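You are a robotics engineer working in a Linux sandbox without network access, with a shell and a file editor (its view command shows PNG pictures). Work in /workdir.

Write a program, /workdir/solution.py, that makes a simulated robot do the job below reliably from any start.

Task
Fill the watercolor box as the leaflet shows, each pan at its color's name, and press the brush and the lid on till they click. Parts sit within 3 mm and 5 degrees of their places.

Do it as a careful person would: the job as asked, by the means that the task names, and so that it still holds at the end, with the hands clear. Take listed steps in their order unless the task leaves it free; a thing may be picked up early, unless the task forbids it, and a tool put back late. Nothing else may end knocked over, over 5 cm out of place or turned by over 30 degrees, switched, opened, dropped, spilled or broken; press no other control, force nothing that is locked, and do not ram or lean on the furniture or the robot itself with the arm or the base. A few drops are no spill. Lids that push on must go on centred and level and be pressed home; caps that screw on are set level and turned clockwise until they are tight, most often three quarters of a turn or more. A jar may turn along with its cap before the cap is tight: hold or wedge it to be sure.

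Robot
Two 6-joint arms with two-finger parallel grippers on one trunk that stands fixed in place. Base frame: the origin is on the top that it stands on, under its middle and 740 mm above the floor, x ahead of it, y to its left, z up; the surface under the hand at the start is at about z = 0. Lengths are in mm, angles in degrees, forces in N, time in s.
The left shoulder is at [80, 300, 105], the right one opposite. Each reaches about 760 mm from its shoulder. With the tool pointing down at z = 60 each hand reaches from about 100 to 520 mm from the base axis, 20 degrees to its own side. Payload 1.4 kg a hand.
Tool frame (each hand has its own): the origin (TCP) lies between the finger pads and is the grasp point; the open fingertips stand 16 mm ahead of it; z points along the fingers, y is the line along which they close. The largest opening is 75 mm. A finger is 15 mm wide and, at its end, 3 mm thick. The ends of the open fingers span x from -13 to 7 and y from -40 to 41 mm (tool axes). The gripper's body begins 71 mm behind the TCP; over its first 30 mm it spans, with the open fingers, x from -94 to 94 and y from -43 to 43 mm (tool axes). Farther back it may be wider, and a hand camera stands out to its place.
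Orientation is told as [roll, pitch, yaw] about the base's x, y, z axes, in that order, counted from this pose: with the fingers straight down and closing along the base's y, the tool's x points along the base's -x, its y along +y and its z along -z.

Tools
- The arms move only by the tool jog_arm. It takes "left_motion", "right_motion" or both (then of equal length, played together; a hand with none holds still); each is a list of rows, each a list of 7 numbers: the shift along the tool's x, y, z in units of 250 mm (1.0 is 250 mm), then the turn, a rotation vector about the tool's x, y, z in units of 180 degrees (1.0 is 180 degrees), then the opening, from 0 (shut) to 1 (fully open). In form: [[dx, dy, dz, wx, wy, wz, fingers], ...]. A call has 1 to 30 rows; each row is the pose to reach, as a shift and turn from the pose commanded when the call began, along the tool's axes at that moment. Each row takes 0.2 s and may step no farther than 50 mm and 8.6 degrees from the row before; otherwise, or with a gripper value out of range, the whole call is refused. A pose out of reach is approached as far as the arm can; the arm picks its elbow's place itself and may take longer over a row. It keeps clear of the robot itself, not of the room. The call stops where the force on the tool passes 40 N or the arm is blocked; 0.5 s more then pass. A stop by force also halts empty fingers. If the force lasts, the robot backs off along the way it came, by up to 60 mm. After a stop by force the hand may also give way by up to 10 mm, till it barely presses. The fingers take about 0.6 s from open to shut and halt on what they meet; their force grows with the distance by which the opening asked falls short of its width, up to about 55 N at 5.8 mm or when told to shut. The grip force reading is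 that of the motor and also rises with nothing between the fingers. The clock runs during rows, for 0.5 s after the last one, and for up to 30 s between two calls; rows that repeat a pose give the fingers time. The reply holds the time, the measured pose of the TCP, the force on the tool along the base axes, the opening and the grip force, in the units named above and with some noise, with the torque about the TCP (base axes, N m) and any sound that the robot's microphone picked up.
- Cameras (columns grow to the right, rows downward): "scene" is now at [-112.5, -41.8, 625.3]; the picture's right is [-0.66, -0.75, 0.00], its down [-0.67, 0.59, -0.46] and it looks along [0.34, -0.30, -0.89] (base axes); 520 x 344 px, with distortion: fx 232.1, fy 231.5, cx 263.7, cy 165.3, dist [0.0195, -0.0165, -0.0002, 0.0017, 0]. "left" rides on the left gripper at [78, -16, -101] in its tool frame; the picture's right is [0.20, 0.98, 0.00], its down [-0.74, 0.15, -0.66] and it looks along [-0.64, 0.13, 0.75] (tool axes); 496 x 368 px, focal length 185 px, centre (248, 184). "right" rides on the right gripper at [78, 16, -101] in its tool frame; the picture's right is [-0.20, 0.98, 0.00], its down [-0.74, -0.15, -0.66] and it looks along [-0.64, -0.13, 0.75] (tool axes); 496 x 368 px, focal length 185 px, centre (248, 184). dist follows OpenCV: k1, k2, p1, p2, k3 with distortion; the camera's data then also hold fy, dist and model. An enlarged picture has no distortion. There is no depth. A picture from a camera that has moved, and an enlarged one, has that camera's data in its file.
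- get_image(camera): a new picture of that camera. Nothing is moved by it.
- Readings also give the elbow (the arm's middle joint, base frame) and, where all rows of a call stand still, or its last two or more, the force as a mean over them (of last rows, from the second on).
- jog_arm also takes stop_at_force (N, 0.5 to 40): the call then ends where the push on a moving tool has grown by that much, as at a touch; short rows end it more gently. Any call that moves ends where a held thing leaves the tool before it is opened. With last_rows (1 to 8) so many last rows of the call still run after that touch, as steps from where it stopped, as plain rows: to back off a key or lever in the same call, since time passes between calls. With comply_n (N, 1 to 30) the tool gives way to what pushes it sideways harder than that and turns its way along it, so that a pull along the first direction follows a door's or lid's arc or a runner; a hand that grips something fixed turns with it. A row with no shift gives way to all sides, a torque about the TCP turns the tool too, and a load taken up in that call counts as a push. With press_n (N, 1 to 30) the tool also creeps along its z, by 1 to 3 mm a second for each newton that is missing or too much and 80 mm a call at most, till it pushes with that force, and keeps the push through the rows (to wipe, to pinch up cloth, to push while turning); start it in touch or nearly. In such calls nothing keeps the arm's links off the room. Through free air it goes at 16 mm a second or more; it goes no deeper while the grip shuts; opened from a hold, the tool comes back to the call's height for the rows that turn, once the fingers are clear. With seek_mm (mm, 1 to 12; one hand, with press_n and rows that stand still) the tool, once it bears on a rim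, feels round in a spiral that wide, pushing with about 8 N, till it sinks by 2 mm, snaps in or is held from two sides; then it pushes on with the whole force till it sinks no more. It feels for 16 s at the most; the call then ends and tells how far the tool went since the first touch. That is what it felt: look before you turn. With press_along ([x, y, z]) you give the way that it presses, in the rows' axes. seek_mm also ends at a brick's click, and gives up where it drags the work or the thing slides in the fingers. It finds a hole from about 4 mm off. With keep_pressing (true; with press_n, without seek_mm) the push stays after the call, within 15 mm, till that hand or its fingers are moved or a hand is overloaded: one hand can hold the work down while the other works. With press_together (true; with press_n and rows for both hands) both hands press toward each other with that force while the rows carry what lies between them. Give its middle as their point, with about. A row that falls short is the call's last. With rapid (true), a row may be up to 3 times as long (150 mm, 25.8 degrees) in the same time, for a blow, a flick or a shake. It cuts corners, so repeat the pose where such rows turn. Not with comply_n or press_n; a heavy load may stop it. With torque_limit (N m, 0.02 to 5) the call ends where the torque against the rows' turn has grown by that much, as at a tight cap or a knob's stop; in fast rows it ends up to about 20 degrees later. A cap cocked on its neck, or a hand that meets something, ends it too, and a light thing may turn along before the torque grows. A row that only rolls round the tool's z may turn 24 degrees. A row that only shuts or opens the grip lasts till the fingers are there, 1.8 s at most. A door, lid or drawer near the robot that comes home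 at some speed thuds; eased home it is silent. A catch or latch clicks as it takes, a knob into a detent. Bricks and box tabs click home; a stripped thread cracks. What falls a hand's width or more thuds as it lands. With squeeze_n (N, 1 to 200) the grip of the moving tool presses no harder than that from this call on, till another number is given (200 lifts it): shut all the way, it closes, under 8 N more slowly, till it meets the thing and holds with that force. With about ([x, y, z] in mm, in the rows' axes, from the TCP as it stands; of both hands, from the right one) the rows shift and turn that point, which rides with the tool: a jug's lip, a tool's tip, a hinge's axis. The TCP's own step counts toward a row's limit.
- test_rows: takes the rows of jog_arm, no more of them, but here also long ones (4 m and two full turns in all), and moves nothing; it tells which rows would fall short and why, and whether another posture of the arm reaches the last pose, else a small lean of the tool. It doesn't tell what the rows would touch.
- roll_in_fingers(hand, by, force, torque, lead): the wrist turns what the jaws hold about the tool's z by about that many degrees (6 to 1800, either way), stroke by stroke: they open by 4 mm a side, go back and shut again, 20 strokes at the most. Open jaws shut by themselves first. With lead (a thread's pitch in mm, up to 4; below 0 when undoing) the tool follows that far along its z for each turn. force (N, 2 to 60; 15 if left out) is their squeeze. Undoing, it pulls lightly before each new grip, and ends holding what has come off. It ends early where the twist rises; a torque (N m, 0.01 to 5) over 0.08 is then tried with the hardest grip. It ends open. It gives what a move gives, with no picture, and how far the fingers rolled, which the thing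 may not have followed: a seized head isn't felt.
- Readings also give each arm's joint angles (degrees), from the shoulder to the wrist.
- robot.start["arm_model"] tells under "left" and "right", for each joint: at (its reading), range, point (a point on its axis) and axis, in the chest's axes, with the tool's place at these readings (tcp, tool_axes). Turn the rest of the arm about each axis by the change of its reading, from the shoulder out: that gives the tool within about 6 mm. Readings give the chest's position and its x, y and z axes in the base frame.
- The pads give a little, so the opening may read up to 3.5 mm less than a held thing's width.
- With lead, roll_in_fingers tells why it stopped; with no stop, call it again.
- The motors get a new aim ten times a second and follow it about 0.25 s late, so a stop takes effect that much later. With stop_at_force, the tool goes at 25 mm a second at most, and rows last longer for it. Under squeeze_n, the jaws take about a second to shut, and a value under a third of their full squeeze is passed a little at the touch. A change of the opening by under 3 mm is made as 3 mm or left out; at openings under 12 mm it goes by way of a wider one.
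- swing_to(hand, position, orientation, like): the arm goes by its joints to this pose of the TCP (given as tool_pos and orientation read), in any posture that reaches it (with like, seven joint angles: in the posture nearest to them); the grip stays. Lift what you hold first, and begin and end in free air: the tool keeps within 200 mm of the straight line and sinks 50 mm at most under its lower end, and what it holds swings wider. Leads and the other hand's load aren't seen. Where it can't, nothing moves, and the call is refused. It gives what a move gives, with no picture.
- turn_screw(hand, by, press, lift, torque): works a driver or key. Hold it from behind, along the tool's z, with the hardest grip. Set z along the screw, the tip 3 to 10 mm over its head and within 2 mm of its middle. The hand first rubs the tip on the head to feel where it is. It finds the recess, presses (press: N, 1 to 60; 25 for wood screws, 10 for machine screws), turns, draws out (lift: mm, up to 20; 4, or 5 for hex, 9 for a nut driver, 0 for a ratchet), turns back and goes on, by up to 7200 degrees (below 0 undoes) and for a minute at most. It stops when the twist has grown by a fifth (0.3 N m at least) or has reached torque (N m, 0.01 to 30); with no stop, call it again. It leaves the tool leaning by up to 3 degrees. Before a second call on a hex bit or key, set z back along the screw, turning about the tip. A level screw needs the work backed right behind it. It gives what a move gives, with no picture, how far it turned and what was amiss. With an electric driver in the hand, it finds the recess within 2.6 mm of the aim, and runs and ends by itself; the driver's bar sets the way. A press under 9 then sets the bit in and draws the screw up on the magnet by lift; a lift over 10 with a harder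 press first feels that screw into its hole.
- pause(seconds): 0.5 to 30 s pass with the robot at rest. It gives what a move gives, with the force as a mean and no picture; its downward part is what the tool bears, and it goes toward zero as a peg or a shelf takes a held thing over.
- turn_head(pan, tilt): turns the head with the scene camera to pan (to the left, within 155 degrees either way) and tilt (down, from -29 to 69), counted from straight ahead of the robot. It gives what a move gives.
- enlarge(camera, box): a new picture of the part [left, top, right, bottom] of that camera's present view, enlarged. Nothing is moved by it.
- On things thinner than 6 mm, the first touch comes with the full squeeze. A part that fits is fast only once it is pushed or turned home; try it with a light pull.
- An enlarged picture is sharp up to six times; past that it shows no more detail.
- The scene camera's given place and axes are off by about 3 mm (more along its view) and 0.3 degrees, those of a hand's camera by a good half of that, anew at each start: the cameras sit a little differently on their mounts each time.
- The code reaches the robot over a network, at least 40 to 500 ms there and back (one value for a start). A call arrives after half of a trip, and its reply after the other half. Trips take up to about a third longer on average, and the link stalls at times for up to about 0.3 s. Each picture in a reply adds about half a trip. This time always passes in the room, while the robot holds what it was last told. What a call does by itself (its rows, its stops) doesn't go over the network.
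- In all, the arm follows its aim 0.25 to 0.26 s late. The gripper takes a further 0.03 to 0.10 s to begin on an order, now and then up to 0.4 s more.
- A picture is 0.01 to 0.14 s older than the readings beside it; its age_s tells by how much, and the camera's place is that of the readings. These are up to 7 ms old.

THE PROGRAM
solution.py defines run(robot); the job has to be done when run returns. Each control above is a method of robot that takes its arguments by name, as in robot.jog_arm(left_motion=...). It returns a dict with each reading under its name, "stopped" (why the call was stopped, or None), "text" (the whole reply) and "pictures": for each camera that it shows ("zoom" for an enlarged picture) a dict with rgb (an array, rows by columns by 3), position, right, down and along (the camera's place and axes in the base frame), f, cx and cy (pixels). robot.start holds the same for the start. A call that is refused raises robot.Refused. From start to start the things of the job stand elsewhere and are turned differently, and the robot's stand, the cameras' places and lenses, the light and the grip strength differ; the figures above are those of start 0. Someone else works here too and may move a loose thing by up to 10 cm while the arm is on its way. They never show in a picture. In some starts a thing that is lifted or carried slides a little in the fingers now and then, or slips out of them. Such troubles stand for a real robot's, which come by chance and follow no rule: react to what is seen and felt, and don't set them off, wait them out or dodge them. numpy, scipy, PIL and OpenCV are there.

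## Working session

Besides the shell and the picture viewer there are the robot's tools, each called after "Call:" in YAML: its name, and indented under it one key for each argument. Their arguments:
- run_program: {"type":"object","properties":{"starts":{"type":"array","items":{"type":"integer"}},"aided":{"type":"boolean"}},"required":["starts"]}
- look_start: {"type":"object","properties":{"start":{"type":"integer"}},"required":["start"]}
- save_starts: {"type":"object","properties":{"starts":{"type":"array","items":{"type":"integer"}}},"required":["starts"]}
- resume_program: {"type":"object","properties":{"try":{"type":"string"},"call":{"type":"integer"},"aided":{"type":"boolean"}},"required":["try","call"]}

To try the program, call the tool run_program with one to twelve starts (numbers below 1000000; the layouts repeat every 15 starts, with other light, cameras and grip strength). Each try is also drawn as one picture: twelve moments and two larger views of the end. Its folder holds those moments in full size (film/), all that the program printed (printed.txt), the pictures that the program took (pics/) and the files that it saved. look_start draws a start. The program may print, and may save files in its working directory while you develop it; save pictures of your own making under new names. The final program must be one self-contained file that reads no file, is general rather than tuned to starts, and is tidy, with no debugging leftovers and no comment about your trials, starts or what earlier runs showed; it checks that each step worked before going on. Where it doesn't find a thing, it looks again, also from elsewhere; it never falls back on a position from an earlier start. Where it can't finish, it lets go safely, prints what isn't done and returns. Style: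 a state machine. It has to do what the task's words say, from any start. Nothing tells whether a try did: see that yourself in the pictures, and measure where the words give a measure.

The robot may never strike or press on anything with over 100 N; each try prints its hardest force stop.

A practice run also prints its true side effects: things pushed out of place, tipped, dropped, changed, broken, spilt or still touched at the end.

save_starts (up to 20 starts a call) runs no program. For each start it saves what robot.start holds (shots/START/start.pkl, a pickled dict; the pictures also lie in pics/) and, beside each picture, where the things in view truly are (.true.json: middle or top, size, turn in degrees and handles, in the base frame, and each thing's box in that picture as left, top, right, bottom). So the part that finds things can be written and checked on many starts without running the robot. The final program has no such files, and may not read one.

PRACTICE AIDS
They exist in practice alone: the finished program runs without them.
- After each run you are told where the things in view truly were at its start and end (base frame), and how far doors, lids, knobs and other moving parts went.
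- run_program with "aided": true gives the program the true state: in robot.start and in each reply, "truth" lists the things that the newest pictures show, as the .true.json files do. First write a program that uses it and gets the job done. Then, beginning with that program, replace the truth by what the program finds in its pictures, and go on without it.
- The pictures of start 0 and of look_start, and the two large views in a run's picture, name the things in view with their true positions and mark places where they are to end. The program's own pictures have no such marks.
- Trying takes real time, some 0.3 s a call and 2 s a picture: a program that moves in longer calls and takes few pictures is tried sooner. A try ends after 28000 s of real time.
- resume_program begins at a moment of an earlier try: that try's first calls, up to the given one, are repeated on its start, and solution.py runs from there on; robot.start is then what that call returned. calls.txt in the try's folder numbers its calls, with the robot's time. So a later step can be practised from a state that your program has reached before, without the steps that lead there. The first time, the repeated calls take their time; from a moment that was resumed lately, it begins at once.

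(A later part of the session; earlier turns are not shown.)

```bash
cd /workdir; wc -l src/*.py dev/*.py; cat src/p1_geometry.py src/p2_pictures.py
```

```text
   196 src/p1_geometry.py
   174 src/p2_pictures.py
   117 src/p3_things.py
   255 src/p4_outlines.py
    53 src/p4b_finding.py
   167 src/p5_arm.py
   164 src/p6_planner.py
   106 dev/ba0.py
    28 dev/ba1.py
    31 dev/ba2.py
    17 dev/collect.py
    30 dev/err1.py
    21 dev/err2.py
    24 dev/err3.py
    46 dev/exp1.py
    35 dev/feas.py
    41 dev/kin.py
   118 dev/lib.py
    21 dev/map.py
     4 dev/mk.py
    17 dev/t.py
    13 dev/t2.py
    22 dev/t3.py
    24 dev/util.py
   129 dev/x0.py
    15 dev/x1.py
   106 dev/x2.py
    62 dev/x3.py
    49 dev/x4.py
    49 dev/x5.py
    67 dev/x6.py
  2201 total
"""Fill the watercolor box as its leaflet shows, and close it.

The head camera finds the things. The hand cameras then measure each part and the tray from
close by; these looks also calibrate the arms, whose readings are some degrees off. A state
machine takes one part after the other through find, plan, pick, place and check.

Lengths are in mm and angles in degrees. A pose is a 4 x 4 matrix. The frame of a thing has its
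origin under its middle, on the surface that it stands on, and z upward.
"""
import functools
import itertools
from dataclasses import dataclass, field

import cv2
import numpy as np
from scipy.optimize import least_squares
from scipy.sparse.csgraph import dijkstra
from scipy.spatial import ConvexHull
from scipy.spatial.distance import cdist
from scipy.spatial.transform import Rotation

# ---------------------------------------------------------------------------------------------
# Poses
# ---------------------------------------------------------------------------------------------

X, Y, Z = 0, 1, 2
DOWN = np.diag([-1.0, 1.0, -1.0, 1.0])  # the tool with its fingers straight down


def shift(x=0.0, y=0.0, z=0.0):
    pose = np.eye(4)
    pose[:3, 3] = x, y, z
    return pose


def turn(axis, degrees):
    """The turn about a coordinate axis; an array of angles gives an array of poses."""
    angle = np.radians(degrees)
    pose = np.zeros(np.shape(angle) + (4, 4))
    i, j = (axis + 1) % 3, (axis + 2) % 3
    pose[..., axis, axis] = pose[..., 3, 3] = 1
    pose[..., i, i] = pose[..., j, j] = np.cos(angle)
    pose[..., j, i] = np.sin(angle)
    pose[..., i, j] = -np.sin(angle)
    return pose


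def flat(x, y, yaw, z=0.0):
    """The pose of a thing that stands level; arrays give an array of poses."""
    x, y, yaw, z = np.broadcast_arrays(x, y, yaw, z)
    pose = turn(Z, yaw)
    pose[..., :3, 3] = np.stack([x, y, z], -1)
    return pose


def nudge(motion):
    """The pose for a shift and a rotation vector."""
    pose = shift(*motion[:3])
    pose[:3, :3] = Rotation.from_rotvec(motion[3:], degrees=True).as_matrix()
    return pose


def motion_of(pose):
    return np.r_[pose[:3, 3], Rotation.from_matrix(pose[:3, :3]).as_rotvec(degrees=True)]


def inverse(pose):
    return np.linalg.inv(pose)


def carry(pose, points):
    """The points, given in the frame of the pose, in the frame around it."""
    return np.asarray(points, float) @ np.swapaxes(pose[..., :3, :3], -1, -2) + (
        pose[..., None, :3, 3] if pose.ndim > 2 else pose[:3, 3])


def yaw_of(pose):
    return float(np.degrees(np.arctan2(pose[1, 0], pose[0, 0])))


def tilt_of(pose):
    return float(np.degrees(np.arccos(np.clip(pose[2, 2], -1, 1))))


def levelled(pose, z=0.0):
    return flat(pose[0, 3], pose[1, 3], yaw_of(pose), z)


def wrap(degrees, period=360.0):
    return (degrees + period / 2) % period - period / 2


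def apart(a, b):
    """The level distance between two poses."""
    return float(np.hypot(*(a[:2, 3] - b[:2, 3])))


def grid(*axes):
    return np.array(list(itertools.product(*axes)), float)


# ---------------------------------------------------------------------------------------------
# The robot's build
# ---------------------------------------------------------------------------------------------

SIDE = {"left": 1, "right": -1}
JOINT_AXES = (Z, Y, Y, Y, X, Z)
LINKS = ((20, 0, 0), (0, 0, 264), (-60, 0, 245), (0, 0, 74), (0, 0, 0), (44, 0, 166.5))
JOINT_LOW = np.array([-148.0, -88.0, 22.0, -88.0, -88.0, -118.0])
JOINT_HIGH = np.array([148.0, 118.0, 175.0, 88.0, 88.0, 118.0])
OPENING = 75.0
FINGER_REACH = 16.0  # how far the fingertips stand ahead of the TCP

# Balls (x, y, z, radius) that cover each link, in the frame of the joint before it.
LINK_BALLS = (
    [(0, 0, -60, 50), (20, 0, 0, 52)],
    [(0, 0, z, 40) for z in (50, 95, 140, 185, 225)] + [(0, 0, 264, 50)],
    [(-45, 0, 8, 48)] + [(-60, 0, z, 38) for z in (60, 100, 140, 180, 215)],
    [(0, 0, 0, 44), (0, 0, 38, 42), (-48, 0, 74, 42), (18, 0, 74, 34)],
    [(0, 0, 25, 33), (0, 0, 58, 33)],
)
POLE_BALLS = np.array([(0, 0, 10, 52)] + [(-0.3 * z, 0, z, 30) for z in range(50, 500, 30)])


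def arm_base(hand):
    return shift(60, 300 * SIDE[hand], 105)


def joint_frames(hand, joints):
    """The frames of the six joints and of the tool; also for an array of postures."""
    joints = np.asarray(joints, float)
    frames, pose = [], arm_base(hand)
    for i, (axis, link) in enumerate(zip(JOINT_AXES, LINKS)):
        frames.append(pose @ turn(axis, joints[..., i]))
        pose = frames[-1] @ shift(*link)
    return frames + [pose]


def tool_pose(hand, joints):
    return joint_frames(hand, joints)[-1]


def joints_for(hand, pose):
    """The elbow-up posture for a tool pose (or an array of them); NaN where it is too far."""
    wrist = pose[..., :3, 3] - 44 * pose[..., :3, 0] - 166.5 * pose[..., :3, 2]
    wrist = wrist - arm_base(hand)[:3, 3]
    swing = np.arctan2(wrist[..., 1], wrist[..., 0])
    axes = turn(Z, -np.degrees(swing)) @ pose
    pitch = np.arctan2(axes[..., 0, 2], axes[..., 2, 2]) % (2 * np.pi)
    out = np.hypot(wrist[..., 0], wrist[..., 1]) - 20 - 74 * np.sin(pitch)
    up = wrist[..., 2] - 74 * np.cos(pitch)
    upper, fore = 264.0, np.hypot(60, 245)
    cosine = (out ** 2 + up ** 2 - upper ** 2 - fore ** 2) / (2 * upper * fore)
    bend = np.arccos(np.where(abs(cosine) <= 1, cosine, np.nan))
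    shoulder = np.arctan2(out, up) - np.arctan2(fore * np.sin(bend), upper + fore * cosine)
    elbow = bend + np.arctan2(60, 245)
    return np.degrees(np.stack([
        swing, shoulder, elbow, pitch - shoulder - elbow,
        -np.arcsin(np.clip(axes[..., 1, 2], -1, 1)),
        np.arctan2(axes[..., 1, 0], axes[..., 1, 1])], -1))


def joint_room(joints):
    """How far the posture keeps from the nearest joint limit; below zero if out of reach."""
    room = np.minimum(joints - JOINT_LOW, JOINT_HIGH - joints).min(-1)
    return np.nan_to_num(room, nan=-100.0)


@functools.lru_cache(maxsize=64)
def hand_balls(hand, width):
    """Balls that cover the gripper, its fingers and its camera, in the tool's frame."""
    balls = [(x, y, -74, 19) for x in (-76, -43, -10) for y in (-26, 0, 26)]
    balls += [(92, -17 * SIDE[hand], -110, 20), (60, -14 * SIDE[hand], -112, 10),
              (25, -8 * SIDE[hand], -115, 10)]
    # At each height over the fingertip: its thickness, and how far back it spans.
    for height, thick, back in ((0, 3, -5.5), (3, 3.5, -8), (6, 4, -10), (10, 4.6, -13),
                                (14, 5.2, -16), (19, 6, -20), (25, 7, -25), (33, 9.5, -32),
                                (43, 13, -41), (55, 17, -56), (70, 24, -92)):
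        radius = thick / 2
        count = 1 + int(np.ceil((12 - back - thick) / (thick + 2)))
        front = 5.5 + min(height, 6) * 0.2 + height * 0.04
        for x in np.linspace(back + radius, front - radius, count):
            for side in (1, -1):
                balls.append((x, side * (width / 2 + radius),
                              FINGER_REACH - max(height, radius), radius))
    return np.array(balls, float)


def body_balls(frames, tool_balls):
    """The middles and radii of all balls of an arm, from the frames of its joints and tool."""
    groups = [np.array(balls, float) for balls in LINK_BALLS] + [tool_balls]
    middles = [carry(frame, balls[:, :3])
               for frame, balls in zip(frames[:5] + frames[6:], groups)]
    return np.concatenate(middles, -2), np.concatenate([balls[:, 3] for balls in groups])


# ---------------------------------------------------------------------------------------------
# Pictures
# ---------------------------------------------------------------------------------------------

class View:
    """A picture without distortion, with its lens and the pose that was read for its camera."""

    def __init__(self, rgb, lens, camera):
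        self.rgb = rgb
        self.focal, self.middle = lens[0], np.array(lens[1:], float)
        self.camera = camera
        self.size = np.array(rgb.shape[1::-1])
        self.layers = {}

    @classmethod
    def of(cls, picture):
        axes = np.array([picture["right"], picture["down"], picture["along"]], float).T
        camera = shift(*picture["position"])
        camera[:3, :3] = Rotation.from_matrix(axes).as_matrix()
        rgb, lens = np.ascontiguousarray(picture["rgb"]), [picture[k] for k in ("f", "cx", "cy")]
        if picture.get("dist") is not None:
            ideal = np.array([[lens[0], 0, lens[1] - 0.5], [0, lens[0], lens[2] - 0.5], [0, 0, 1]])
            real = ideal.copy()
            real[1, 1] = picture.get("fy", lens[0])
            rgb = cv2.undistort(rgb, real, np.array(picture["dist"], float), None, ideal)
        return cls(rgb, lens, camera)

    @classmethod
    def joined(cls, views):
        """One picture from overlapping enlargements of the same view."""
        focal = views[0].focal
        low = np.min([-v.middle * focal / v.focal for v in views], 0)
        high = np.max([(v.size - v.middle) * focal / v.focal for v in views], 0)
        size = tuple(int(n) for n in high - low)
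        total, weights = np.zeros(size[::-1] + (3,), np.float32), np.zeros(size[::-1], np.float32)
        for view in views:
            scale = focal / view.focal
            offset = (0.5 - view.middle) * scale - low - 0.5
            warp = np.array([[scale, 0, offset[0]], [0, scale, offset[1]]])
            ramps = [np.minimum(np.arange(n), np.arange(n)[::-1]) + 0.01 for n in view.size]
            weight = cv2.warpAffine(np.outer(ramps[1], ramps[0]).astype(np.float32), warp, size)
            total += weight[..., None] * cv2.warpAffine(
                view.rgb, warp, size, flags=cv2.INTER_CUBIC, borderMode=cv2.BORDER_REPLICATE)
            weights += weight
        rgb = total / np.maximum(weights, 1e-9)[..., None]
        return cls(np.clip(rgb + 0.5, 0, 255).astype(np.uint8), (focal, *-low), views[0].camera)

    def pixels(self, points):
        """Where points, given in the camera's frame, show."""
        return self.middle + self.focal * points[..., :2] / np.maximum(points[..., 2:], 1.0)

    def show(self, points):
        """Where points, given in the base frame, show."""
        return self.pixels(carry(inverse(self.camera), points))

    def holds(self, pixels, border=0.0):
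        return ((pixels >= border) & (pixels <= self.size - border)).all(-1)

    def on_level(self, pixels, z):
        """The points at height z that show at these pixels."""
        rays = (np.asarray(pixels, float) - self.middle) / self.focal
        rays = np.concatenate([rays, np.ones(rays.shape[:-1] + (1,))], -1) @ self.camera[:3, :3].T
        eye = self.camera[:3, 3]
        return eye + rays * (z - eye[2]) / np.minimum(rays[..., 2:], -1e-3)

    def layer(self, kind, blur=0.8):
        """The picture with even noise: all of its "colour", or one channel for "white" or "red"."""
        if (kind, blur) not in self.layers:
            roots = np.sqrt(self.rgb.astype(np.float32) + 5)
            red, green, blue = cv2.split(roots)
            image = {"colour": roots, "red": red - green,
                     "white": np.minimum(np.minimum(red, green), blue)}[kind]
            self.layers[kind, blur] = cv2.GaussianBlur(image, (0, 0), blur)
        return self.layers[kind, blur]


def rise(layer, difference):
    """How much an edge stands out; in colour it may rise or fall."""
    return np.sqrt((difference ** 2).mean(-1)) if layer == "colour" else difference


def sample(image, pixels):
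    """The image's values at an array of pixels of any shape."""
    where = (np.clip(pixels, -1e4, 1e4).reshape(-1, 2) - 0.5).astype(np.float32)
    count = len(where)
    where = np.pad(where, ((0, -count % 512 or 512), (0, 0))).reshape(-1, 512, 2)
    values = cv2.remap(image, where, None, cv2.INTER_LINEAR, borderMode=cv2.BORDER_REPLICATE)
    return values.reshape((-1,) + image.shape[2:])[:count].reshape(
        pixels.shape[:-1] + image.shape[2:])


def robot_mask(view, arms, margin=12.0):
    """Where the robot itself may show in a picture of the head camera."""
    mask = np.zeros(view.rgb.shape[:2], np.uint8)
    groups = [arm.balls() for arm in arms] + [(POLE_BALLS[:, :3], POLE_BALLS[:, 3])]
    rays = np.random.default_rng(0).normal(size=(60, 3))
    rays /= np.linalg.norm(rays, axis=1, keepdims=True)
    for middles, radii in groups:
        for middle, radius in zip(carry(inverse(view.camera), middles), radii):
            skin = middle + rays * (radius + margin)
            skin = skin[skin[:, 2] > 30]
            if len(skin) > 2:
                cv2.fillConvexPoly(mask, cv2.convexHull(view.pixels(skin).astype(np.int32)), 1)
    return mask


def climb(score, place, step, rounds=7):
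    """The best place (x, y, yaw) near the given one, by ever finer steps, and its score."""
    moves = grid(*[(-1, -0.5, 0, 0.5, 1)] * 3) * step
    for i in range(rounds):
        places = place + moves * 0.55 ** i
        scores = score(places)
        place = places[scores.argmax()]
    return place, float(scores.max())


# ---------------------------------------------------------------------------------------------
# The leaflet's stand, the one tall thing that the arms have to get round
# ---------------------------------------------------------------------------------------------

LEAFLET_WIDTH, LEAFLET_HEIGHT, LEAFLET_LEAN = 420.0, 297.0, 30.0
LEAFLET_SHEET = turn(X, 90 - LEAFLET_LEAN)  # x along its foot, y up the sheet, z out of its face


def leaflet_points(inset):
    """Points along the sheet's four edges, moved inward by inset."""
    steps = np.linspace(0.03, 0.97, 16)
    xs, ys = (steps - 0.5) * LEAFLET_WIDTH, steps * LEAFLET_HEIGHT
    side = LEAFLET_WIDTH / 2 - inset
    return carry(LEAFLET_SHEET, np.vstack([
        grid(xs, (inset, LEAFLET_HEIGHT - inset), (0,)), grid((-side, side), ys, (0,))]))


def find_leaflet(views, masks):
    """The pose of the sheet's foot: where its outline parts bright paper from darker things."""
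    face = carry(LEAFLET_SHEET, grid(np.linspace(-190, 190, 9), np.linspace(20, 277, 7), (0,)))
    papers = []
    for view, mask in zip(views, masks):
        rgb = cv2.GaussianBlur(view.rgb.astype(np.float32), (0, 0), 0.7)
        table = table_colour(view, mask)
        paper = np.clip(((rgb / table).min(2) - 1.05) / 0.2, 0, 1).astype(np.float32)
        papers.append((view, paper, 1 - mask.astype(np.float32)))

    def scorer(inset):
        def score(places):
            total = 0
            inner, outer, middle = (carry(flat(*places.T), points) for points in
                                    (leaflet_points(inset), leaflet_points(-inset), face))
            for view, paper, free in papers:
                pixels = [view.show(points) for points in (inner, outer, middle)]
                seen = [sample(free, p) * view.holds(p) for p in pixels]
                values = [sample(paper, p) for p in pixels]
                total = total + (seen[0] * seen[1] * (1.5 * values[0] - values[1] - 0.5)).mean(1)
                total = total + (seen[2] * (values[2] - 0.5)).mean(1)
            return total / len(papers)
        return score

    places = grid(np.arange(200, 901, 25), np.arange(-700, 701, 25), np.arange(-180, 180, 8))
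    facing = np.radians(places[:, 2] - 90)
    places = places[places[:, 0] * np.cos(facing) + places[:, 1] * np.sin(facing) < 60]
    scores = np.concatenate([scorer(18)(part) for part in np.array_split(places, 30)])
    best = [climb(scorer(6), climb(scorer(14), place, (16, 16, 5), 3)[0], (8, 8, 2), 4)
            for place in places[np.argsort(-scores)[:12]]]
    place, score = max(best, key=lambda found: found[1])
    return flat(*place), score


def table_colour(view, mask):
    """The colour of the bare top in front of the robot."""
    pixels = view.show(grid(np.arange(60, 560, 20), np.arange(-240, 241, 20), (0,)))
    pixels = pixels[view.holds(pixels) & (sample(mask, pixels) == 0)]
    return np.median(sample(view.rgb, pixels), 0).astype(np.float32)
```

```bash
cd /workdir; cat src/p3_things.py src/p4_outlines.py
```

```text
# ---------------------------------------------------------------------------------------------
# The things of the job
# ---------------------------------------------------------------------------------------------

DECK, FLOOR = 13.8, 8.2  # heights of the tray's deck and of its pockets' floors
PAN_COLUMNS, PAN_ROW = np.arange(-102.0, 15.0, 29.0), 31.0
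BAR_ROWS = {1: 54.5, -1: -61.85}  # where the labels show each colour as a bar
POCKETS = {"pan": (25.2, 37.2), "vial": 21.1, "cup": 39.1, "dish": (45.2, 45.2)}
CLIP_COLUMNS = (-66.0, -6.0)
BRUSH_AXIS = 17.0  # height of the brush's axis on its rest
LID_TOP = 38.0
WARM_ROW = ("yellow", "orange", "red", "pink", "purple")
COOL_ROW = ("blue", "teal", "green", "brown", "black")
COLOURS = WARM_ROW + COOL_ROW


def block(size, at=(0, 0, 0), rounding=0.0):
    """A box (pose, half size, radius of its upright edges) that stands on the point at."""
    return shift(at[0], at[1], at[2] + size[2] / 2), np.array(size) / 2, rounding


BLOCKS = {
    "pan": [block((24, 36, 14))],
    "vial": [block((20, 20, 30), rounding=10)],
    "cup": [block((38, 38, 28), rounding=19)],
    "dish": [block((44, 44, 18))],
    "brush": [block((150, 10, 10), (0, 0, -5))],
    "rest": [block((88, 26, 4))] + [block((10, 24, 17), (x, 0, 0)) for x in (-34, 34)],
    "lid": [block((261, 141, LID_TOP)), block((70, 14, 22), (0, 0, LID_TOP))],
    "tray": [block((262, 142, DECK))] + [block((8, 16, 28), (x, 0, 0)) for x in CLIP_COLUMNS]
    + [block((4, 14, 25), (x, 0, 0)) for x in (-114.5, 42.5)],
    "leaflet": [(LEAFLET_SHEET @ shift(0, LEAFLET_HEIGHT / 2, -3),
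                 np.array([LEAFLET_WIDTH / 2, LEAFLET_HEIGHT / 2, 3]), 0.0),
                block((420, 190, 3), (0, 95, 0)), block((240, 130, 90), (0, 122, 0)),
                block((240, 55, 180), (0, 135, 0))],
}


@dataclass
class Thing:
    name: str
    kind: str
    pose: np.ndarray = None  # where it was last seen, if anywhere
    seat: np.ndarray = None  # its place in the tray's frame
    done: bool = False
    tries: int = 0


def job_parts():
    """The parts in the order of the leaflet's steps."""
    parts = []
    for row, y in ((WARM_ROW, PAN_ROW), (COOL_ROW, -PAN_ROW)):
        # The pans beside the clips go in first, while the fingers have room at their long sides.
        parts += [Thing(row[i], "pan", seat=shift(PAN_COLUMNS[i], y, FLOOR))
                  for i in (1, 3, 0, 2, 4)]
    return parts + [Thing("vial", "vial", seat=shift(53, 35, FLOOR)),
                    Thing("dish", "dish", seat=shift(96, -30, FLOOR)),
                    Thing("cup", "cup", seat=shift(99, 31, FLOOR)),
                    Thing("brush", "brush", seat=shift(-36, 0, 22)),
                    Thing("lid", "lid", seat=shift(0, 0, FLOOR))]


def twins(kind):
    """The turns after which a thing of this kind looks and serves the same."""
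    if kind == "brush":
        return turn(X, np.arange(-60, 61, 15))
    return turn(Z, np.arange(0, 360, {"pan": 180, "lid": 180, "dish": 90}.get(kind, 15)))


@dataclass
class Grip:
    tool: np.ndarray  # the tool's pose in the thing's frame
    width: float
    cost: float


def grips(kind):
    """The ways to hold a thing. The tool leans about its closing line only, to reach far."""
    # The tool's turn, the width there, the fingertips' height and their shifts along the side.
    sides = {
        "pan": [(0, 36, 7.3, (0, 5, -5)), (90, 24, 7.3, (0, 6, -6))],
        "vial": [(0, 20, 8, (0,))],
        "cup": [(0, 38, 12, (0,))],
        "dish": [(0, 44, 8, (0, 8))],
        "brush": [(yaw, 10, -5, (0, 10, -10)) for yaw in (0, 180)],
        "lid": [(0, 14, LID_TOP + 6, (0, 12))],
    }[kind]
    found = []
    for yaw, width, height, offsets in sides:
        for offset, lean in itertools.product(offsets, (0, 10, -10, 20, -20, 25, 30, -30, 35)):
            tip = shift(-offset, 0, height + 5.5 * np.sin(np.radians(abs(lean))))
            tool = turn(Z, yaw) @ tip @ turn(Y, -lean) @ DOWN @ shift(z=-FINGER_REACH)
            found.append(Grip(tool, width, (lean / 15) ** 2 + abs(offset) / 4))
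    return found


def gaps(middles, radii, blocks, far=50.0):
    """The least distance from each ball to any of the blocks, counted up to far."""
    shape, middles = middles.shape[:-1], middles.reshape(-1, 3)
    radii = np.broadcast_to(radii, shape).ravel()
    least = np.full(len(middles), far)
    for pose, half, rounding in blocks:
        near = np.flatnonzero(middles[:, 2] - radii < pose[2, 3] + abs(pose[2, :3]) @ half + far)
        over = abs((middles[near] - pose[:3, 3]) @ pose[:3, :3]) - half
        beside, above = over[:, :2] + rounding, over[:, 2]
        beside = (np.hypot(*np.maximum(beside, 0).T) - rounding
                  + np.minimum(np.maximum(*beside.T), 0))
        gap = (np.hypot(np.maximum(beside, 0), np.maximum(above, 0))
               + np.minimum(np.maximum(beside, above), 0))
        least[near] = np.minimum(least[near], gap - radii[near])
    return least.reshape(shape)


def blocks_of(kind, pose):
    return [(pose @ local, half, rounding) for local, half, rounding in BLOCKS[kind]]


# ---------------------------------------------------------------------------------------------
# Outlines: points on the edges of a thing, and how to fit them to a picture
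# ---------------------------------------------------------------------------------------------

# The columns of an outline. Seen along ALONG, the brighter side of an edge is its left one. An
# edge shows from where FACING points and BEHIND does not; either may be nil. With a RADIUS, the
# point lies on the axis of a round part whose contour runs that far to its left.
POINT, ALONG, FACING, BEHIND, RADIUS = slice(0, 3), slice(3, 6), slice(6, 9), slice(9, 12), 12


def line(start, end, step, facing=(0, 0, 0), behind=(0, 0, 0), radius=(0, 0)):
    start, end = np.array(start, float), np.array(end, float)
    length = np.linalg.norm(end - start)
    count = max(1, round(length / step))
    shares = (np.arange(count)[:, None] + 0.5) / count
    return np.hstack([start + (end - start) * shares,
                      np.tile(np.r_[(end - start) / length, facing, behind], (count, 1)),
                      radius[0] + (radius[1] - radius[0]) * shares])


def loop(size, at, step, bright="inside", shows="all"):
    """A level rectangle, or a circle if size is a number; shows: "all", "near" or "far"."""
    if np.ndim(size):
        corners = np.array([(1, 1), (-1, 1), (-1, -1), (1, -1)]) * size / 2
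    else:
        angles = np.linspace(0, 2 * np.pi, round(np.pi * size / step), endpoint=False)
        corners = np.c_[np.cos(angles), np.sin(angles)] * size / 2 / np.cos(angles[1] / 2)
    corners = np.c_[corners, np.zeros(len(corners))] + at
    sides = []
    for start, end in zip(corners, np.roll(corners, -1, 0)):
        outward = np.cross(end - start, (0, 0, 1)) / np.linalg.norm(end - start)
        ends = (start, end) if bright == "inside" else (end, start)
        sides.append(line(*ends, step, outward * {"all": 0, "near": 1, "far": -1}[shows]))
    return np.vstack(sides)


def contour(start, end, radius, step, bright="inside"):
    """The two sides of a round part, with its radii at both ends."""
    radius = np.array(radius) * (-1 if bright == "inside" else 1)
    return np.vstack([line(start, end, step, radius=radius),
                      line(end, start, step, radius=radius[::-1])])


def silhouette(corners, step):
    """The edges that part a dark convex body from what is behind it."""
    hull, edges = ConvexHull(corners), []
    for face, plane, neighbours in zip(hull.simplices, hull.equations, hull.neighbors):
        for i, neighbour in enumerate(neighbours):
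            inside, start, end = hull.points[np.roll(face, -i)]
            normal, beyond = plane[:3], hull.equations[neighbour, :3]
            if np.cross(end - start, inside - start) @ normal > 0:
                start, end = end, start
            if normal @ beyond < 0.99:
                edges.append(line(start, end, step, normal, beyond))
    return np.vstack(edges)


def moved(outline, pose):
    outline = outline.copy()
    outline[:, :RADIUS] = (outline[:, :RADIUS].reshape(-1, 4, 3) @ pose[:3, :3].T).reshape(-1, 12)
    outline[:, POINT] += pose[:3, 3]
    return outline


def tray_outline(parts=()):
    """The tray with its labels and pockets, and with the pans that are in it."""
    edges = [loop((262, 142), (0, 0, 7.3), 4.5, "outside", "far"),
             loop((262, 142), (0, 0, 2.3), 4.5, "outside", "near")]
    for side in (1, -1):
        edges.append(loop((145.3, 12.35), (-44.05, side * 58.18, DECK), 3.6))
        edges += [loop((22.8, 2.53), (x, BAR_ROWS[side], DECK), 4.6, "outside") for x in PAN_COLUMNS]
    for part in parts or job_parts():
        at = part.seat[:2, 3]
        if part.kind in POCKETS and not part.done:
            edges += [loop(POCKETS[part.kind], (*at, DECK), 4.5, "outside"),
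                      loop(POCKETS[part.kind], (*at, FLOOR), 6, shows="far")]
        elif part.kind == "pan":
            edges += [loop((24.3, 36.3), (*at, FLOOR + 14), 7, shows="far"),
                      loop((20.8, 32.8), (*at, FLOOR + 14), 7, "outside")]
    return np.vstack(edges)


def finger_outline(width):
    """The fingertips in the tool's frame, as the hand's camera sees them."""
    edges = []
    for side in (1, -1):
        corners = np.array([(-19.1, 0, -0.7), (-5, 0, 15.3), (5.7, 0, 15.3), (5.7, 2.6, 15.3),
                            (6, 5.5, -1.7)])[::side]
        corners[:, 1] = side * (corners[:, 1] + width / 2)
        edges += [line(start, end, 1.3) for start, end in zip(corners, corners[1:])]
    return np.vstack(edges)


def pan_outline(step):
    return np.vstack([loop((24.15, 36.15), (0, 0, 14), step, shows="far"),
                      loop((21, 33), (0, 0, 14.2), step, "outside"),
                      loop((24.15, 36.15), (0, 0, 12.85), step, shows="near"),
                      loop((24, 36), (0, 0, 6.2), step, "outside", "near")])


def brush_outline():
    """The red handle and the brown bristles, which point along x."""
    edges = [contour((0, 0, start), (0, 0, end), radii, 2.5) for start, end, *radii in (
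        (-74, -66, 3.45, 4.5), (-66, -56, 4.5, 5), (-56, 36, 5, 5), (60, 65, 4.2, 4.1))]
    edges += [contour((0, 0, 66), (0, 0, 74), (3.9, 1), 1),
              loop(10, (0, 0, 36.7), 0.8, "outside", "near"),
              loop(8.4, (0, 0, 58.5), 0.8, shows="near")]
    angles = np.radians(np.arange(0, 360, 10))
    butt = silhouette([(radius * np.cos(angle), radius * np.sin(angle), z)
                       for z, radius in ((-75, 3.3), (-66, 4.5)) for angle in angles], 9)
    butt[:, ALONG] *= -1
    return moved(np.vstack(edges + [butt[butt[:, 2] < -74.9]]), turn(Y, 90))


def handle_outline(step):
    profile = ((35.9, LID_TOP - 0.8), (34.3, 56.5), (32.2, 60))
    return silhouette([(end * x, side * 6.8, z) for x, z in profile
                       for end in (1, -1) for side in (1, -1)], step)


OUTLINES = {
    "tray": tray_outline(),
    "pan": pan_outline(1.5),
    "vial": np.vstack([loop(17, (0, 0, 30), 1.3), loop(17, (0, 0, 22), 1.3, shows="near"),
                       loop(20, (0, 0, 1.5), 1.5, shows="near"),
                       contour((0, 0, 2), (0, 0, 19), (10, 10), 1.5),
                       contour((0, 0, 23), (0, 0, 29), (8.5, 8.5), 1.5)]),
    "cup": np.vstack([loop(38, (0, 0, 28), 2), loop(32.9, (0, 0, 28), 2),
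                      loop(38, (0, 0, 1.2), 2, shows="near"),
                      contour((0, 0, 3), (0, 0, 26), (19, 19), 2)]),
    "dish": np.vstack([loop((44, 44), (0, 0, 18), 2), loop(35.9, (0, 0, 18), 2.5),
                       loop((44, 44), (0, 0, 2.1), 2, shows="near")]),
    "brush": brush_outline(),
    "lid": handle_outline(2),
}
LAYERS = {"tray": "white", "pan": "white", "vial": "colour", "cup": "colour", "dish": "colour",
          "brush": "red", "lid": "white"}


def edge_points(outline, eye):
    """Where an outline's points lie as seen from the eye, and which of them face it."""
    rays = outline[:, POINT] - eye[..., None, :]
    rays = rays / np.linalg.norm(rays, axis=-1, keepdims=True)
    points = outline[:, POINT] + np.zeros_like(rays)
    if outline[:, RADIUS].any():
        left = np.cross(outline[:, ALONG], rays)
        left /= np.linalg.norm(left, axis=-1, keepdims=True) + 1e-9
        points = points + left * outline[:, RADIUS, None]
    facing, behind = (-(rays * outline[:, side]).sum(-1) for side in (FACING, BEHIND))
    shown = np.where(outline[:, BEHIND].any(1), (facing > 0) & (behind <= 0), facing > 0.12)
    return points, shown | ~outline[:, FACING].any(1)


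def hidden(eye, points, balls, blocks):
    """Which points lie behind one of the balls (middles, radii) or blocks."""
    rays = points - eye
    covered = np.zeros(len(points), bool)
    if balls is not None:
        middles, radii = balls[0] - eye, balls[1]
        lengths = np.linalg.norm(rays, axis=1, keepdims=True)
        depths = rays / lengths @ middles.T
        covered = (((middles ** 2).sum(1) - depths ** 2 < radii ** 2)
                   & (depths > 0) & (depths < lengths + radii)).any(1)
    for pose, half, _ in blocks:
        start, steps = carry(inverse(pose), eye), rays @ pose[:3, :3] + 1e-9
        walls = np.stack([(-half - 1 - start) / steps, (half + 1 - start) / steps])
        enter, leave = walls.min(0).max(1), walls.max(0).min(1)
        covered |= (enter < leave) & (enter < 1) & (leave > 0)
    return covered


def edge_offsets(view, layer, pixels, across, reach):
    """How far across (in pixels) the nearest rise of the layer lies, and how strong it is."""
    blur = max(0.7, round(reach / 3) / 2)
    spacing = max(0.5, blur / 1.5)
    steps = np.arange(-np.ceil(reach / spacing) - 2, np.ceil(reach / spacing) + 3) * spacing
    along = np.c_[-across[:, 1], across[:, 0]]
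    lines = pixels[:, None] + across[:, None] * steps[:, None]
    profile = sum(sample(view.layer(layer, blur), lines + along[:, None] * aside)
                  for aside in (-1.2, 0, 1.2)) / 3
    rises = rise(layer, profile[:, 2:] - profile[:, :-2])
    before, here, after = rises[:, :-2], rises[:, 1:-1], rises[:, 2:]
    peaks = np.where((here > before) & (here >= after) & (here > 0.1), here, 0)
    best = np.arange(len(pixels)), (peaks * np.exp(-(steps[2:-2] / reach) ** 2)).argmax(1)
    bend = np.minimum(before[best] - 2 * here[best] + after[best], -1e-6)
    offsets = steps[2:-2][best[1]] + spacing * (before[best] - after[best]) / bend / 2
    return np.where(peaks[best] > 0, offsets, 0), np.minimum(peaks[best], 1)


@dataclass
class Fit:
    pose: np.ndarray
    share: float  # of the edges in sight, how many were found in their place
    count: int  # how many were in sight
    spread: np.ndarray  # the pose's standard deviations


def fit_outline(views, outline, guess, spread, reach, cover=(None, ()), layer="white"):
    """The pose near the guess at which the outline lies on the pictures' edges.

    spread is the doubt in the guess, in the thing's own axes; reach is how far off, in mm, its
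    edges may show; cover holds the balls and blocks that may stand in the way.
    """
    pose, prior = guess, np.diag(1 / np.array(spread, float) ** 2)
    eye = views[0].camera[:3, 3]
    for i, span in enumerate(np.geomspace(max(reach, 0.7), 0.7, 3 + int(reach ** 0.6))):
        points, shown = edge_points(outline, carry(inverse(pose), eye))
        if i % 3 == 0:
            free = ~hidden(eye, carry(pose, points), *cover)
        table = []
        for view in views:
            local = inverse(view.camera) @ pose
            seen = carry(local, points)
            use = shown & free & view.holds(view.pixels(seen), 3) & (seen[:, 2] > 30)
            if not use.any():
                continue
            seen, pixels = seen[use], view.pixels(seen[use])
            along = view.pixels(seen + outline[use, ALONG] @ local[:3, :3].T * 0.1) - pixels
            across = np.c_[along[:, 1], -along[:, 0]] / np.hypot(*along.T)[:, None]
            scales = view.focal / seen[:, 2]
            window = max(span * np.median(scales), 1.5)
            offsets, strengths = edge_offsets(view, layer, pixels, across, window)
            slopes = np.c_[across, -(across * seen[:, :2]).sum(1) / seen[:, 2]] @ local[:3, :3]
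            table.append(np.c_[slopes, np.radians(np.cross(points[use], slopes)), offsets / scales,
                               strengths, window / scales, np.maximum(0.7 / scales, 0.35)])
        if not table:
            return Fit(guess, 0.0, 0, np.array(spread, float))
        table = np.vstack(table)
        slopes, (offsets, strengths, windows, leeway) = table[:, :6], table[:, 6:].T
        motion, moved = np.zeros(6), motion_of(inverse(guess) @ pose)
        for tightness in (1, 0.6, 0.4, 0.3, 0.3):
            misses = (offsets - slopes @ motion) / (tightness * windows)
            weights = strengths / (1 + misses ** 2) ** 2 / (0.4 * windows) ** 2
            knowledge = slopes.T @ (slopes * weights[:, None]) + prior
            motion = np.linalg.solve(knowledge, slopes.T @ (weights * offsets) - prior @ moved)
        pose = pose @ nudge(motion)
    found = (abs(offsets - slopes @ motion) < leeway) & (strengths > 0.15)
    return Fit(pose, float(found.mean()), len(found), np.sqrt(np.diag(inverse(knowledge))))


def outline_contrast(view, outline, poses, blur, layer="white"):
    """For each of these poses of a thing, how well its edges show in the picture."""
    contrasts, image = [], view.layer(layer, blur)
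    for part in np.array_split(poses, 1 + len(poses) * len(outline) // 100000):
        local = inverse(view.camera) @ part
        eyes = -(local[:, None, :3, 3] @ local[:, :3, :3])[:, 0]
        points, shown = edge_points(outline, eyes)
        pixels = view.pixels(carry(local, points))
        along = view.pixels(carry(local, points + outline[:, ALONG])) - pixels
        across = along[..., ::-1] * (1, -1) / (np.linalg.norm(along, axis=-1)[..., None] + 1e-9)
        rises = rise(layer, sample(image, pixels + 1.2 * blur * across)
                     - sample(image, pixels - 1.2 * blur * across))
        rises = np.tanh(rises) * shown * view.holds(pixels)
        contrasts.append(rises.sum(1) / shown.sum(1))
    return np.concatenate(contrasts)
```

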